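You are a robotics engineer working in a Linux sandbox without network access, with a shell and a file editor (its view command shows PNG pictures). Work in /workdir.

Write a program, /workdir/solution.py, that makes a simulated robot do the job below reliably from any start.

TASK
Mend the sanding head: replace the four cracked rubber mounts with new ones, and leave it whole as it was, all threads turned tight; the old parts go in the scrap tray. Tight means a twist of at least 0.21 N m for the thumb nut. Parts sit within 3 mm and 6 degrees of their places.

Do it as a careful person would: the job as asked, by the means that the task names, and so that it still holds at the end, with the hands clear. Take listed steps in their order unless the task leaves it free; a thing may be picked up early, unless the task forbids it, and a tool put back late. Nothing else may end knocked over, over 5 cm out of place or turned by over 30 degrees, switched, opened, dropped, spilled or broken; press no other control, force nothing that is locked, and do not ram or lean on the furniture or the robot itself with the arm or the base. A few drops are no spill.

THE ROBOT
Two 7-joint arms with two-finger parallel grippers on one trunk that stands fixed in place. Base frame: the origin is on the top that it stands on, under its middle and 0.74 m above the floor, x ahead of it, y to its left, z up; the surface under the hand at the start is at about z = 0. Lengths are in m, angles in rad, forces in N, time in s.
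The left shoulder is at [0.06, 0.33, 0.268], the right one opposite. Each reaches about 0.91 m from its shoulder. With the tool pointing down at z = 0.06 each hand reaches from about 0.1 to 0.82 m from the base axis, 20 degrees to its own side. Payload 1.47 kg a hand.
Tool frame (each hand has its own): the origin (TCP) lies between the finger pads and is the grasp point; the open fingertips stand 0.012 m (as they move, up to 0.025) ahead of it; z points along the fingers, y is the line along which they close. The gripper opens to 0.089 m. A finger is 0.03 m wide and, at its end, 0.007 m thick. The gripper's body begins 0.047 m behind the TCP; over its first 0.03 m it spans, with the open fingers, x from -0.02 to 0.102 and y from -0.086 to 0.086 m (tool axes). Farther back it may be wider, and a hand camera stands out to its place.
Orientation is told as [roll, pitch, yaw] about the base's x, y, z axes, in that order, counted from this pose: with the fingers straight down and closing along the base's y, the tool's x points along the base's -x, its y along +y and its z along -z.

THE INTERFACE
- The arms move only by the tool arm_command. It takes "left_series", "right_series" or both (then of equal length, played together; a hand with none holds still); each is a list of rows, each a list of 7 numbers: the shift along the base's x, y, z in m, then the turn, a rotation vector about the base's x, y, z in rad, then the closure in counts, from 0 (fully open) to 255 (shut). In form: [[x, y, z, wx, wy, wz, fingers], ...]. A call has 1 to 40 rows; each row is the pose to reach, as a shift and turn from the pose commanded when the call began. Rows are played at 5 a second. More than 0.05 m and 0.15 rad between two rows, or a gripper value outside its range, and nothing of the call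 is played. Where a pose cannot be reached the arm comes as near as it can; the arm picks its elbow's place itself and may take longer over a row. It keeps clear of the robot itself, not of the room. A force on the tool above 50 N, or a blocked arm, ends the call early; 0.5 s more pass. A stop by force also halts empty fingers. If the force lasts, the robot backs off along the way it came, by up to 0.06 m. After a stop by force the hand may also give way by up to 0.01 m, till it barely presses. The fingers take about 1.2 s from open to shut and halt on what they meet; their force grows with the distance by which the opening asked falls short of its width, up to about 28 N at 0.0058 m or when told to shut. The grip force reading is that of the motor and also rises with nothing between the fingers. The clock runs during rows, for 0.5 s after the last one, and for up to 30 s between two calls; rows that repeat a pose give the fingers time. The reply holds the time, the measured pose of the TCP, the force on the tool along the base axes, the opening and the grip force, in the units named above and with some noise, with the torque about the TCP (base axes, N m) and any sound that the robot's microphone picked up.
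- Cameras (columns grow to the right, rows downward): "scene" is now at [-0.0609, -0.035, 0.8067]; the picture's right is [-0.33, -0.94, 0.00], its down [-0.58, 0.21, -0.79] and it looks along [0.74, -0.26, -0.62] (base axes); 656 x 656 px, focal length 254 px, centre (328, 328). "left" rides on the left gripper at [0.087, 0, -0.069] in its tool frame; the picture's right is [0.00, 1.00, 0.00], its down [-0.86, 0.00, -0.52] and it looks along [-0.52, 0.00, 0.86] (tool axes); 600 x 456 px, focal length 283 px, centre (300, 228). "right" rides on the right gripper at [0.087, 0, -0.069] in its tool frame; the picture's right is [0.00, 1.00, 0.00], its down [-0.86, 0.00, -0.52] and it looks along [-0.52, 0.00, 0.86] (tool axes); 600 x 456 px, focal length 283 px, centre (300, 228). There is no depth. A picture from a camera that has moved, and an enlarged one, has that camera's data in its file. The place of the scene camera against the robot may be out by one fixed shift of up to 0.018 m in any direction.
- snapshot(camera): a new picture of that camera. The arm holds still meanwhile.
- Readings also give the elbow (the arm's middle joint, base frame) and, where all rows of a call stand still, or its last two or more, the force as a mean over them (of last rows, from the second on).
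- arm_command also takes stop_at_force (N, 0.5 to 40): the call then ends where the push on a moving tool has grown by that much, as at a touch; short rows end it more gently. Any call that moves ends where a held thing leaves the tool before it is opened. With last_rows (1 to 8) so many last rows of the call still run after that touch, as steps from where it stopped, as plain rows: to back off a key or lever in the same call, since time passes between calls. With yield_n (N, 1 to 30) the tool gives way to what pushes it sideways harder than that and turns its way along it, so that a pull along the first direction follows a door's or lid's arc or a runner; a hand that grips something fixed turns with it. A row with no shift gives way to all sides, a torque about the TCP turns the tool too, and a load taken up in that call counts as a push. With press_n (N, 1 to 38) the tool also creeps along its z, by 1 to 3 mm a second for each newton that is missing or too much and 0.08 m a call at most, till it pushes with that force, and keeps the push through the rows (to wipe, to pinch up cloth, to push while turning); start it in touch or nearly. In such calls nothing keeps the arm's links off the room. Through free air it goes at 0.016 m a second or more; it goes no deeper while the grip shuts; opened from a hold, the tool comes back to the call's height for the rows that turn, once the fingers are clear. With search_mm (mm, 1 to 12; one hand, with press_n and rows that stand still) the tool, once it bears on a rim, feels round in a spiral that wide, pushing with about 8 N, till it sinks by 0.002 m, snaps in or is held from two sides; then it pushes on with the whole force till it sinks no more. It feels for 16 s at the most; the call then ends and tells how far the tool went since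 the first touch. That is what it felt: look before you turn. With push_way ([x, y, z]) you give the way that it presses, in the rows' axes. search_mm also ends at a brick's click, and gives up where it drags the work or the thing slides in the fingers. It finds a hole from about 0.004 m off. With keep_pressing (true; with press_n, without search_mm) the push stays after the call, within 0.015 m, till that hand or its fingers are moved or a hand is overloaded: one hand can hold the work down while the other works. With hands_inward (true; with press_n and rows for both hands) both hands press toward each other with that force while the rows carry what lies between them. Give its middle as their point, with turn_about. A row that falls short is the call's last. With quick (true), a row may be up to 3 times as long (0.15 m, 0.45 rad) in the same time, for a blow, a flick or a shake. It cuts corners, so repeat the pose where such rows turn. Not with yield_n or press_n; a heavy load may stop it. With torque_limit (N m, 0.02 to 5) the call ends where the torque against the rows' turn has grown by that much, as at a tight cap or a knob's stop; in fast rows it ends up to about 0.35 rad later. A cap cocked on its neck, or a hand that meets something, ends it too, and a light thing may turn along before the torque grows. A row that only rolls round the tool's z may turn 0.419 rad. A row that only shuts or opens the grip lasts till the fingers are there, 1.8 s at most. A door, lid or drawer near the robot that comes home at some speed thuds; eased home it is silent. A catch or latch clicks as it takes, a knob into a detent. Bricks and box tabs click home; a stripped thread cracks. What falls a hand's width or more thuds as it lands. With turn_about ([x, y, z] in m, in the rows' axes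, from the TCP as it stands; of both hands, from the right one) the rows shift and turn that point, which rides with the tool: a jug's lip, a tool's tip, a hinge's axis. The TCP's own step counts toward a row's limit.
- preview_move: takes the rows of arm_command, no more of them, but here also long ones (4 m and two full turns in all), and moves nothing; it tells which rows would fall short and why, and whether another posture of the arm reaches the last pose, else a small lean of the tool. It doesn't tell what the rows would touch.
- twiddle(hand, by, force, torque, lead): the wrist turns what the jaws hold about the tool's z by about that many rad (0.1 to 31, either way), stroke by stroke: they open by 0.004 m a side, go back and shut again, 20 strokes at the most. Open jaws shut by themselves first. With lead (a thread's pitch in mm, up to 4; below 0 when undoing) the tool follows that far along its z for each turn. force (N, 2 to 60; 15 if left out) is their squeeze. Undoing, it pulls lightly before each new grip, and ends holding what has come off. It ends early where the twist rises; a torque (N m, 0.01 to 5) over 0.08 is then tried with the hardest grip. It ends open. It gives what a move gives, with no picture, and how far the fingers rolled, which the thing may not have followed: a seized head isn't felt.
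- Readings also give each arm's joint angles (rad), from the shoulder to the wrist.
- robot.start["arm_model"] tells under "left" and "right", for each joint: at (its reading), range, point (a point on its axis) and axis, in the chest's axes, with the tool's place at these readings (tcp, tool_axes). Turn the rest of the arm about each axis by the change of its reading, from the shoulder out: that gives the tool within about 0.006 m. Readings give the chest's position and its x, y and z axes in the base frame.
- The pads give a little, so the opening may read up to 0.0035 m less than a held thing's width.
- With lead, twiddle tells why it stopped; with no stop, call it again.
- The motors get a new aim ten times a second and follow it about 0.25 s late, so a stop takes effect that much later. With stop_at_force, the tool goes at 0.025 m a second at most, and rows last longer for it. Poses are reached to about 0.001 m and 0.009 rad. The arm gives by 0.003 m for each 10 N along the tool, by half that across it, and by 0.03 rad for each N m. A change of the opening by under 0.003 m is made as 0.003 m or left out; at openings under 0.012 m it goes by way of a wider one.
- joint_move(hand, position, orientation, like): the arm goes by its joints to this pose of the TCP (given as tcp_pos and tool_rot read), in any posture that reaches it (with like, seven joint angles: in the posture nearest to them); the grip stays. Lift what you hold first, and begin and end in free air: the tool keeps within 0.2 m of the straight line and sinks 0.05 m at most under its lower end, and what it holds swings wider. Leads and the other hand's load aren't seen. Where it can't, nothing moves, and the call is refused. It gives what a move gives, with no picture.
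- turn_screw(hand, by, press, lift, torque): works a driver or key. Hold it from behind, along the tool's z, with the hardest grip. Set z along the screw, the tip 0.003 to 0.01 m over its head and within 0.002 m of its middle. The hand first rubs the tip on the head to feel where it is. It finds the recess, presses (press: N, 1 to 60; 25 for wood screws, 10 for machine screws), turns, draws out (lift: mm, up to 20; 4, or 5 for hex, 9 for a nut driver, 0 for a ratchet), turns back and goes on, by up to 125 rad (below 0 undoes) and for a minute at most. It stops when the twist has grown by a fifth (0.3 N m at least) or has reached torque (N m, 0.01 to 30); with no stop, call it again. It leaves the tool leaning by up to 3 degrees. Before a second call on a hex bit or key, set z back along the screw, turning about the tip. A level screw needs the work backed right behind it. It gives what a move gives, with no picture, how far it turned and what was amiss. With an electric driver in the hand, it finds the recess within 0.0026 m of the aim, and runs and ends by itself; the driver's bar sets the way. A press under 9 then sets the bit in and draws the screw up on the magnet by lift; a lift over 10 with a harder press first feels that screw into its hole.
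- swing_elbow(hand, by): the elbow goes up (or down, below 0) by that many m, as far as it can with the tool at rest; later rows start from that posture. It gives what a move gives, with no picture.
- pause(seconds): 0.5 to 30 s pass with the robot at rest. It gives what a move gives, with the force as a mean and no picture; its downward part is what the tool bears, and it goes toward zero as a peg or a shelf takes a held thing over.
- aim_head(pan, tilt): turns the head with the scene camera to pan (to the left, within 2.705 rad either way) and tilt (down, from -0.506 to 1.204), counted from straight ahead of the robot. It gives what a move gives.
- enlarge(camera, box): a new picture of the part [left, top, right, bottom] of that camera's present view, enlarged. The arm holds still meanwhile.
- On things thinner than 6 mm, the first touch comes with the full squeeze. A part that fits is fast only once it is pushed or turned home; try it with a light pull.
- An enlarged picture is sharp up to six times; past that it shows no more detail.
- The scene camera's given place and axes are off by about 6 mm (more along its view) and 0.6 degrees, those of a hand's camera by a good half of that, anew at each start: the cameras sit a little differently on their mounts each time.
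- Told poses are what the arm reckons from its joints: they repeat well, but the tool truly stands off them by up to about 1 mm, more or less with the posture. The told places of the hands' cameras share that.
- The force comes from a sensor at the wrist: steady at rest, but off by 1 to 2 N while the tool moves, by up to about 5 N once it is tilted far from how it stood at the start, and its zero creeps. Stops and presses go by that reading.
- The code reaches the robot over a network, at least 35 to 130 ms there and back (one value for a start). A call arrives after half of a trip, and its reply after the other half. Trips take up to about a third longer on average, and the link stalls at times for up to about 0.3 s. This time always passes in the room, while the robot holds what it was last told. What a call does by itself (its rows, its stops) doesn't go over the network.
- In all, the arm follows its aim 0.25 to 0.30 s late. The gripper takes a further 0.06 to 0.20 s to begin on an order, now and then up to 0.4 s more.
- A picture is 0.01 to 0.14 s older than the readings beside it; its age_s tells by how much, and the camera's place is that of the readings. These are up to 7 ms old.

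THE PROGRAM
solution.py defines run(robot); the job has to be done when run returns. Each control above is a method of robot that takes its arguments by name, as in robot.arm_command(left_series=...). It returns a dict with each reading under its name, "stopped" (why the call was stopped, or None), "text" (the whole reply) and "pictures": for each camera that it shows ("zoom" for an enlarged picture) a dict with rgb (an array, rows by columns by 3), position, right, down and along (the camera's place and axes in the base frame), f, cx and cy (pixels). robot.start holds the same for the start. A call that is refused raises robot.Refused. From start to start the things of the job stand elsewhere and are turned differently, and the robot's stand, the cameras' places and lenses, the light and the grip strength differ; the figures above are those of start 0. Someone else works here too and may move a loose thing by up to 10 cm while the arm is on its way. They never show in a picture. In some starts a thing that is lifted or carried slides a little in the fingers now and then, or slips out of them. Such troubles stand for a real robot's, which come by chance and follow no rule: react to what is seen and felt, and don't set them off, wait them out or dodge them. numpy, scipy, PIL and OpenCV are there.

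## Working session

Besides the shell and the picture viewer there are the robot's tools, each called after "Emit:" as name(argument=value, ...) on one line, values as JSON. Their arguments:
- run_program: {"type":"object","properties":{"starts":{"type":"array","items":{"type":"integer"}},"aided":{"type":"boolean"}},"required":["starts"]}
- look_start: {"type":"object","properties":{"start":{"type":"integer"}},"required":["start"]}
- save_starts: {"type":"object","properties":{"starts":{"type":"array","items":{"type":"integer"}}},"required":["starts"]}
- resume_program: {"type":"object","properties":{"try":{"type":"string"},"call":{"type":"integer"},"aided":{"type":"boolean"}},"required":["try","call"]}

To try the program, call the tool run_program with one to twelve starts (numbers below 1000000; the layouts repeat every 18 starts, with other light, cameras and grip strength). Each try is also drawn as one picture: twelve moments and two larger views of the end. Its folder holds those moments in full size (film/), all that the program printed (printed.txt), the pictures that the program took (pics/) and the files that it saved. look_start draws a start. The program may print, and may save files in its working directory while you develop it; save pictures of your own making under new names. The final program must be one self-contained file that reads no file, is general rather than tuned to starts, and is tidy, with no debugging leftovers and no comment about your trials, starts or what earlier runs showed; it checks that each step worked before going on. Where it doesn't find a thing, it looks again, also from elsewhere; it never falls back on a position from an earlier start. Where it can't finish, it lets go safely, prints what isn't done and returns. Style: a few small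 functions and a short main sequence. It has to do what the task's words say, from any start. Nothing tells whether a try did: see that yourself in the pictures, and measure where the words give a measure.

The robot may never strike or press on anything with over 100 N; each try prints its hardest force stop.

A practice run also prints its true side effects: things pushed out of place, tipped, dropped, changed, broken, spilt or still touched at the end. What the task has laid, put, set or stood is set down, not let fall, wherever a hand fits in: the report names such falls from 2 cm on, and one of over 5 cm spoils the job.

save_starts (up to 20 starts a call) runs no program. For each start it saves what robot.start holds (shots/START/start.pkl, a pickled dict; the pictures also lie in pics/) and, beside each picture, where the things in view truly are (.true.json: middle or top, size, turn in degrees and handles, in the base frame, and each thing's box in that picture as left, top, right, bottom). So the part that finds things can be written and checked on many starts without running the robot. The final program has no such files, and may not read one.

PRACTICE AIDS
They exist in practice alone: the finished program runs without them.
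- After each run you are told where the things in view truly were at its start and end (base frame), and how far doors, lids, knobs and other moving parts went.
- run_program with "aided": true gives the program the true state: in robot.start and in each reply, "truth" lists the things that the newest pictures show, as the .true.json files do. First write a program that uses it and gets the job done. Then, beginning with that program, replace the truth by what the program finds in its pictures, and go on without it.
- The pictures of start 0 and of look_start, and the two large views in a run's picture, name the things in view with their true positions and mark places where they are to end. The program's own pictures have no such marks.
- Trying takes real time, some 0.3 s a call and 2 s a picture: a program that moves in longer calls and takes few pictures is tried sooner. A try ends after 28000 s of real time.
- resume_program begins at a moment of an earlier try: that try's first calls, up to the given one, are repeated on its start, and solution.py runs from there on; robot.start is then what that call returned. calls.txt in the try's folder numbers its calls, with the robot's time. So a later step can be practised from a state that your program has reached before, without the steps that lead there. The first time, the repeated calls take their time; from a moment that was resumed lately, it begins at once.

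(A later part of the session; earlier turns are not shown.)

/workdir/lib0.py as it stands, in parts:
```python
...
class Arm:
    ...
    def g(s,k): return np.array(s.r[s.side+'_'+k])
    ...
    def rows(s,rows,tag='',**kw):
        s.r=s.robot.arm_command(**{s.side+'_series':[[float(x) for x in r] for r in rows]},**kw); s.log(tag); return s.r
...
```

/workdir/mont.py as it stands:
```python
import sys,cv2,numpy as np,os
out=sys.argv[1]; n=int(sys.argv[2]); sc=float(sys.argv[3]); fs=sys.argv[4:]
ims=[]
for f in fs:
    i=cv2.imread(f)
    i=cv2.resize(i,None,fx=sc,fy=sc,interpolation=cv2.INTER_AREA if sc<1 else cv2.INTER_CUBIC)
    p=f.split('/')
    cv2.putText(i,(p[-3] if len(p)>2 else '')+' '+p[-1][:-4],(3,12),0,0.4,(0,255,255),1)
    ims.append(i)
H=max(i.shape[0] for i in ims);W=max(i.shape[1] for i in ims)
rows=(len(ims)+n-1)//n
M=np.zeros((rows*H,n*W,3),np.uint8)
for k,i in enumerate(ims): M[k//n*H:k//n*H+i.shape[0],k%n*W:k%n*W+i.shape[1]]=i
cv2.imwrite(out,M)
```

Emit:
resume_program(try="006_start0", call=93, aided=true)

```text
start 0: the program ran to its end; ended at 301 s after 30 calls; force stops 0; side effects: mount old0 is still touched; picture: runs/007_start0/film.png
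truly, at the start (base frame, m): new rubber mount middle [0.39, -0.343, 0.028], turned -35.0 degrees; new rubber mount middle [0.416, -0.307, 0.028], turned -35.0 degrees; new rubber mount middle [0.442, -0.27, 0.028], turned -35.0 degrees; new rubber mount middle [0.469, -0.233, 0.028], turned -35.0 degrees; pad plate middle [0.506, -0.414, 0.109], turned -45.0 degrees; sanding pad middle [0.506, -0.414, 0.124], turned -45.0 degrees; cracked rubber mount middle [0.449, -0.383, 0.092], turned -45.0 degrees; cracked rubber mount middle [0.474, -0.357, 0.092], turned -45.0 degrees; cracked rubber mount middle [0.537, -0.47, 0.092], turned -45.0 degrees; scrap tray top [0.667, -0.493, 0.004], turned 127.0 degrees; spares block middle [0.413, -0.277, 0.008], turned -35.0 degrees; leaflet middle [0.743, -0.223, 0.133], turned -38.0 degrees; scrap tray middle [0.667, -0.493, 0.015], turned 127.0 degrees
truly, at the end (base frame, m): new rubber mount middle [0.39, -0.343, 0.028], turned -35.0 degrees; new rubber mount middle [0.416, -0.307, 0.028], turned -35.0 degrees; new rubber mount middle [0.442, -0.27, 0.028], turned -35.0 degrees; new rubber mount middle [0.469, -0.233, 0.028], turned -35.0 degrees; pad plate middle [0.522, -0.64, 0.019], turned -45.0 degrees; thumb nut middle [0.294, -0.413, 0.006], turned 89.0 degrees; sanding pad middle [0.402, -0.52, 0.022], turned -46.0 degrees; cracked rubber mount middle [0.449, -0.382, 0.119], turned -45.0 degrees; cracked rubber mount middle [0.475, -0.357, 0.092], turned -45.0 degrees; cracked rubber mount middle [0.537, -0.47, 0.092], turned -45.0 degrees; scrap tray top [0.667, -0.493, 0.004], turned 127.0 degrees; spares block middle [0.413, -0.277, 0.008], turned -35.0 degrees; scrap tray middle [0.667, -0.493, 0.015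], turned 127.0 degrees; leaflet middle [0.743, -0.223, 0.133], turned -38.0 degrees; walnut panel middle [0.732, -0.647, 0.047], turned -45.0 degrees; walnut panel middle [0.696, -0.682, 0.047], turned -45.0 degrees
[ 0.5203 -0.6403  0.0415] rot=[-0.002  0.01  -0.782] F=[-0.6 -1.4  0.8] T=[0.21 0.01 0.06] w=0.0581 gf=27.3 []
move       t=284.6 p=[ 0.519  -0.6393  0.0334] rot=[-0.002  0.007 -0.784] F=[-1.1 -0.3 -0.9] T=[ 0.14 -0.05  0.  ] w=0.0581 gf=27.9 ['stopped in row 6 (right hand): the force on the tool changed by as much as was asked; the commanded pose now l']
jaws       t=285.8 p=[ 0.5199 -0.6396  0.0336] rot=[-0.002  0.007 -0.784] F=[-0.7 -0.2  0. ] T=[ 0.02 -0.1  -0.01] w=0.0748 gf=0.1 []
move       t=287.4 p=[ 0.5189 -0.6407  0.1596] rot=[ 0.002 -0.002 -0.794] F=[-0.6 -0.6 -0.4] T=[ 0.09 -0.09  0.  ] w=0.0748 gf=0.0 []
   TRUTH pad plate [0.522, -0.64, 0.019] y-45.0 t9
move       t=289.6 p=[ 0.5062 -0.4131  0.1604] rot=[-0.002 -0.005 -0.785] F=[-0.7 -0.7 -0.2] T=[ 0.11 -0.11  0.  ] w=0.0748 gf=0.0 []
   TRUTH cracked r [0.449, -0.382, 0.092] y-45.0 t0; cracked r [0.474, -0.357, 0.092] y-45.0 t0; cracked r [0.537, -0.47, 0.092] y-45.0 t0; cracked r [0.562, -0.445, 0.092] y-45.0 t0
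jaws       t=291.3 p=[ 0.506  -0.4132  0.1602] rot=[ 0.    -0.003 -0.785] F=[-0.9 -0.8 -0.2] T=[ 0.11 -0.12 -0.01] w=0.0257 gf=0.1 []
move       t=292.5 p=[ 0.4486 -0.383   0.1498] rot=[ 0.002 -0.005 -0.785] F=[-0.7 -0.6 -0.1] T=[ 0.09 -0.11 -0.01] w=0.0257 gf=0.0 []
move       t=294.8 p=[ 0.4494 -0.3812  0.1212] rot=[-0.004  0.005 -0.784] F=[-1.4 -0.6  0.9] T=[ 0.08 -0.13  0.  ] w=0.0257 gf=0.0 ['stopped in row 8 (right hand): the force on the tool changed by as much as was asked; the commanded pose now l']
jaws       t=296.1 p=[ 0.4493 -0.3813  0.1212] rot=[-0.004  0.005 -0.784] F=[-0.9 -0.7 -0.2] T=[ 0.06 -0.12 -0.01] w=0.0157 gf=27.5 []
shift      t=297.0 p=[ 0.4492 -0.3812  0.1242] rot=[-0.002  0.005 -0.784] F=[-0.6 -0.4 -0.4] T=[ 0.05 -0.09 -0.01] w=0.0157 gf=0.1 []
shift      t=297.7 p=[ 0.4493 -0.3814  0.1275] rot=[-0.002  0.005 -0.784] F=[-0.7 -0.3 -0.9] T=[ 0.05 -0.09 -0.01] w=0.0157 gf=27.9 []
shift      t=298.5 p=[ 0.4492 -0.3813  0.1298] rot=[-0.004  0.005 -0.784] F=[-0.8 -0.3 -0.7] T=[ 0.05 -0.12  0.  ] w=0.0157 gf=28.0 []
shift      t=299.3 p=[ 0.4488 -0.3813  0.133 ] rot=[-0.004  0.005 -0.784] F=[-0.6 -0.4 -0.8] T=[ 0.06 -0.08 -0.01] w=0.0157 gf=27.7 []
shift      t=300.6 p=[ 0.4486 -0.3814  0.1483] rot=[-0.002  0.005 -0.784] F=[-0.6 -0.2 -0.4] T=[ 0.04 -0.09 -0.01] w=0.0157 gf=27.5 []
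   TRUTH cracked r [0.449, -0.382, 0.119] y-45.0 t3; cracked r [0.475, -0.357, 0.092] y-45.0 t0; cracked r [0.537, -0.47, 0.092] y-45.0 t0; cracked r [0.562, -0.445, 0.092] y-45.0 t0
```

```bash
cd /workdir; head -12 runs/007_start0/printed.txt | cut -c1-200;  tail -30 runs/007_start0/calls.txt | tr '\n' ';'; python3 mont.py /tmp/a.png 4 0.7 $(ls runs/007_start0/pics/*.png | tail -7)
```

```text
jaws       t=270.0 p=[ 0.505  -0.4467  0.1801] rot=[-0.005 -0.002 -0.784] F=[-0.6 -0.5 -0.1] T=[ 0.07 -0.09 -0.01] w=0.0748 gf=0.0 []
move       t=271.6 p=[ 0.5063 -0.4151  0.1238] rot=[-0.002  0.005 -0.786] F=[-0.4 -0.5 -0.1] T=[ 0.07 -0.06  0.  ] w=0.0748 gf=0.0 []
move       t=272.4 p=[ 0.5052 -0.4126  0.124 ] rot=[ 0.005 -0.003 -0.784] F=[-0.5 -0.4 -0.1] T=[ 0.06 -0.07  0.  ] w=0.0748 gf=0.1 []
jaws       t=274.3 p=[ 0.5048 -0.4133  0.1238] rot=[ 0.    -0.005 -0.785] F=[-0.8 -1.2  0. ] T=[ 0.04 -0.06  0.02] w=0.0581 gf=27.8 []
shift      t=275.1 p=[ 0.5049 -0.413   0.1265] rot=[ 0.    -0.003 -0.785] F=[-1.9 -1.8 -2.5] T=[ 0.08 -0.09 -0.01] w=0.0581 gf=27.5 []
shift      t=275.9 p=[ 0.5047 -0.413   0.1296] rot=[ 0.002 -0.003 -0.785] F=[-0.8 -0.7 -2.1] T=[ 0.09 -0.09 -0.01] w=0.0581 gf=28.2 []
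shift      t=276.7 p=[ 0.5053 -0.4136  0.1321] rot=[ 0.002 -0.003 -0.785] F=[-2.1 -1.2 -1.8] T=[ 0.03 -0.1   0.  ] w=0.0581 gf=27.2 []
shift      t=279.0 p=[ 0.5053 -0.4125  0.1735] rot=[ 0.002 -0.003 -0.785] F=[-0.8 -0.3 -2. ] T=[ 0.05 -0.12 -0.01] w=0.0581 gf=27.4 []
   TRUTH pad plate [0.506, -0.412, 0.159] y-45.0 t0
move       t=281.3 p=[ 0.5196 -0.6405  0.1792] rot=[ 0.004 -0.004 -0.783] F=[-0.6 -0.1 -1.9] T=[ 0.01 -0.09  0.  ] w=0.0581 gf=27.4 []
move       t=282.9 p=[ 0.5203 -0.6403  0.0415] rot=[-0.002  0.01  -0.782] F=[-0.6 -1.4  0.8] T=[0.21 0.01 0.06] w=0.0581 gf=27.3 []
move       t=284.6 p=[ 0.519  -0.6393  0.0334] rot=[-0.002  0.007 -0.784] F=[-1.1 -0.3 -0.9] T=[ 0.14 -0.05  0.  ] w=0.0581 gf=27.9 ['stopped in row 6 (right hand): the force on the tool changed by as
94 270.0 s arm_command;95 271.6 s arm_command;96 272.4 s arm_command;97 274.3 s arm_command;98 274.3 s snapshot;99 275.1 s arm_command;100 275.9 s arm_command;101 276.7 s arm_command;102 279.0 s arm_command;103 279.1 s snapshot;104 281.3 s arm_command;105 282.9 s arm_command;106 284.6 s arm_command;107 285.8 s arm_command;108 287.4 s arm_command;109 287.4 s snapshot;110 289.6 s arm_command;111 289.7 s snapshot;112 289.7 s enlarge;113 291.3 s arm_command;114 292.5 s arm_command;115 294.8 s arm_command;116 296.1 s arm_command;117 296.2 s enlarge;118 297.0 s arm_command;119 297.7 s arm_command;120 298.5 s arm_command;121 299.3 s arm_command;122 300.6 s arm_command;123 300.7 s enlarge;
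```

View /tmp/a.png

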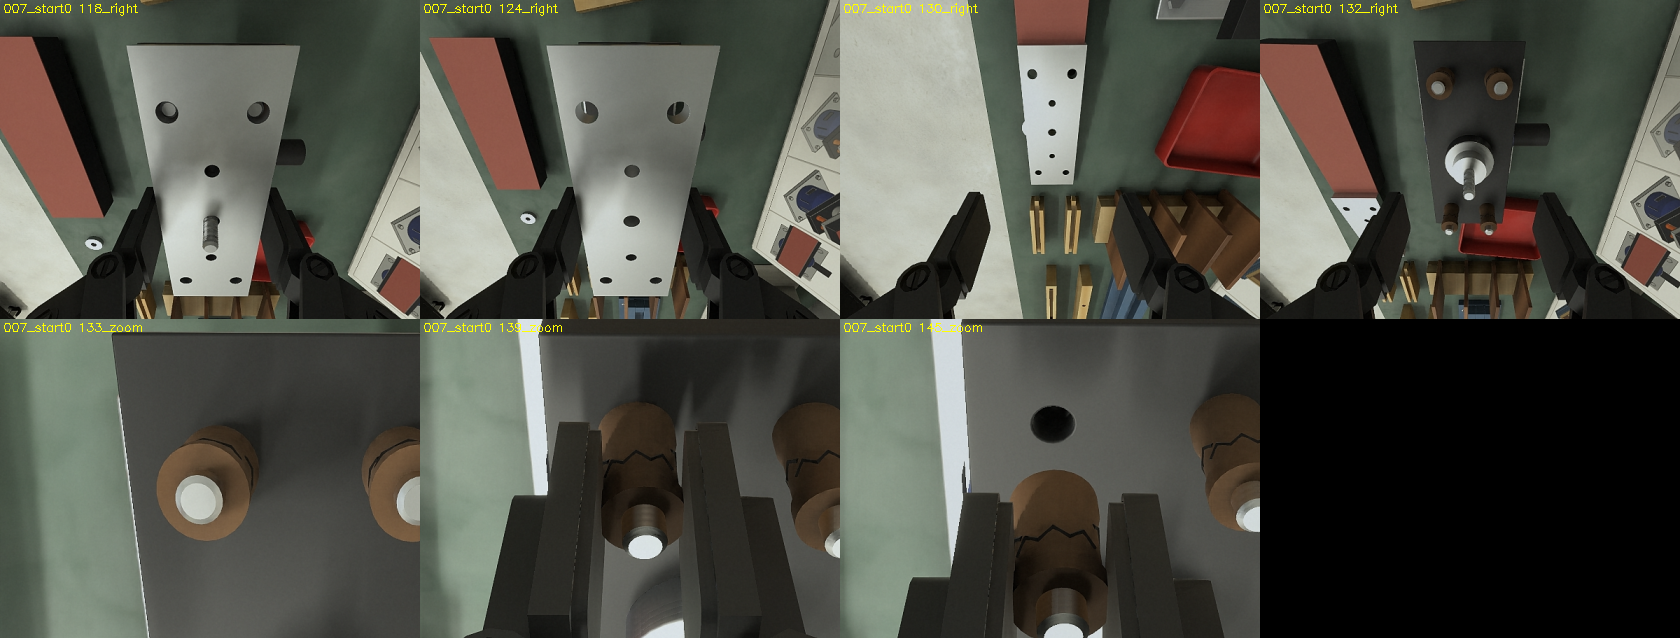

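```bash
cd /workdir; python3 - <<'EOF'
import pickle, numpy as np
from scipy.spatial.transform import Rotation as Rot
np.set_printoptions(precision=4,suppress=True,linewidth=200)
R0=np.diag([-1.,1,-1])
for s in range(0,18,2):
    d=pickle.load(open(f'shots/{s}/start.pkl','rb'))
    for c in ('left','right'):
        p=d['pictures'][c]; R=Rot.from_euler('xyz',d[c+'_tool_rot']).as_matrix()@R0
        print(s,c[0],R.T@(p['position']-d[c+'_tcp_pos']),R.T@p['along'],p['f'],p['cx'],p['cy'],np.round(d[c+'_joint angles'],2))
EOF
cat > e5.py <<'EOF'
import pickle
def run(robot):
    pad=[t for t in robot.start['truth'] if t['name']=='sanding pad'][0]
    H=np.array(pad['centre'])*[1,1,0]; Y=np.radians(pad['yaw'])
    side='left' if H[1]>0 else 'right'
    a=Arm(robot,side)
    U=np.array([np.cos(Y),np.sin(Y),0]);V=np.array([-np.sin(Y),np.cos(Y),0]);Z=np.array([0,0,1.])
    data=[]
    def shot():
        r=robot.snapshot(camera=side)
        data.append(dict(pic=r['pictures'][side],p=a.p,rot=a.g('tool_rot'),q=a.g('joint angles'),truth=r['truth'],keys=list(r)))
        print(a.g('joint angles'))
    def turn(p,yaw):
        cur=a.g('tool_rot')[2]
        sh=np.array([0.06,0.33 if side=='left' else -0.33])
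        def un(y,p):
            d=np.arctan2(*(p[:2]-sh)[::-1]); return d+(y-d)%(2*np.pi)
        dy=un(yaw,p)-un(cur,a.p); d=p-a.p
        n=int(max(np.ceil(abs(dy)/0.14),np.ceil(np.linalg.norm(d)/0.04),1))
        a.rows([[*(d*k/n),0,0,dy*k/n,0] for k in range(1,n+1)])
    turn(H-0.05*V+0.36*Z,Y+np.pi/2); shot()
    turn(H-0.05*V+0.33*Z,Y+np.pi); shot()
    turn(H-0.12*V-0.05*U+0.25*Z,Y+np.pi); shot()
    for yaw,z in ((0.5,0.2),(1,0.2),(1.5,0.2),(1,0.27),(0.75,0.17)):
        turn(H+z*Z,Y+np.pi*yaw); shot()
    pickle.dump(dict(H=H,Y=Y,side=side,data=data),open('survey.pkl','wb'))
EOF
cat lib0.py e5.py > solution.py
```

```text
0 l [ 0.087   0.001  -0.0692] [-0.5171 -0.0016  0.8559] 282.9 300.0 228.0 [ 0.84  0.24 -0.11  1.55  0.03  1.36 -2.41]
0 r [ 0.0881  0.0002 -0.0697] [-0.5173 -0.0027  0.8559] 282.9 300.0 228.0 [-1.04 -0.42  0.39  2.12  0.16  1.42  2.44]
2 l [ 0.086   0.0006 -0.069 ] [-0.5177 -0.0001  0.8556] 282.9 300.0 228.0 [-0.95 -0.87  0.35  2.08  0.28  1.89  2.51]
2 r [ 0.0871  0.0015 -0.0694] [-0.5172 -0.0002  0.8559] 282.9 300.0 228.0 [ 0.86 -0.06  0.09  1.56  0.01  1.65 -2.2 ]
4 l [ 0.0877  0.0004 -0.0691] [-0.5183  0.0001  0.8552] 282.9 300.0 228.0 [ 0.38  0.4   0.31  1.34 -0.12  1.42 -2.45]
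4 r [ 0.0876 -0.0011 -0.0693] [-0.5185 -0.0001  0.8552] 282.9 300.0 228.0 [-0.95 -0.42  0.52  2.02  0.21  1.5   2.66]
6 l [ 0.0855 -0.0001 -0.0691] [-0.5163 -0.0003  0.8564] 282.9 300.0 228.0 [-1.08 -0.97  0.38  2.2   0.33  1.87  2.39]
6 r [ 0.0857  0.0015 -0.0694] [-0.517   0.0004  0.856 ] 282.9 300.0 228.0 [ 0.59  0.26  0.2   1.39 -0.05  1.49 -2.35]
8 l [ 0.0861  0.0011 -0.069 ] [-0.5187  0.0007  0.855 ] 282.9 300.0 228.0 [ 0.8   0.24 -0.06  1.54  0.02  1.36 -2.4 ]
8 r [ 0.0878  0.0012 -0.0695] [-0.5181 -0.0009  0.8553] 282.9 300.0 228.0 [-1.07 -0.49  0.51  2.13  0.23  1.45  2.49]
10 l [ 0.0875 -0.     -0.0689] [-0.5176  0.001   0.8556] 282.9 300.0 228.0 [-1.84 -0.68  0.38  2.18  0.24  1.6   1.61]
10 r [ 0.087  -0.0015 -0.0693] [-0.5181  0.002   0.8554] 282.9 300.0 228.0 [ 0.91 -0.03  0.08  1.61  0.    1.56 -2.15]
12 l [ 0.0857 -0.0004 -0.0692] [-0.5186  0.0009  0.855 ] 282.9 300.0 228.0 [-1.82 -0.7   0.39  2.3   0.25  1.51  1.61]
12 r [ 0.0855  0.001  -0.0696] [-0.5188  0.0017  0.8548] 282.9 300.0 228.0 [ 0.55  0.18  0.18  1.54 -0.03  1.42 -2.42]
14 l [ 0.0859 -0.0005 -0.0692] [-0.5177 -0.0002  0.8556] 282.9 300.0 228.0 [-1.82 -0.68  0.37  2.18  0.23  1.6   1.62]
14 r [ 0.0855  0.0016 -0.0698] [-0.5168 -0.0004  0.8561] 282.9 300.0 228.0 [ 0.88 -0.08  0.08  1.73  0.01  1.5  -2.18]
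16 l [ 0.0866  0.001  -0.069 ] [-0.5154  0.0002  0.857 ] 282.9 300.0 228.0 [-0.32  0.7   1.64  1.67 -0.7   1.54 -1.77]
16 r [ 0.0877  0.0006 -0.0696] [-0.5151 -0.0005  0.8572] 282.9 300.0 228.0 [-0.99 -0.63  0.4   1.98  0.23  1.74  2.52]
```

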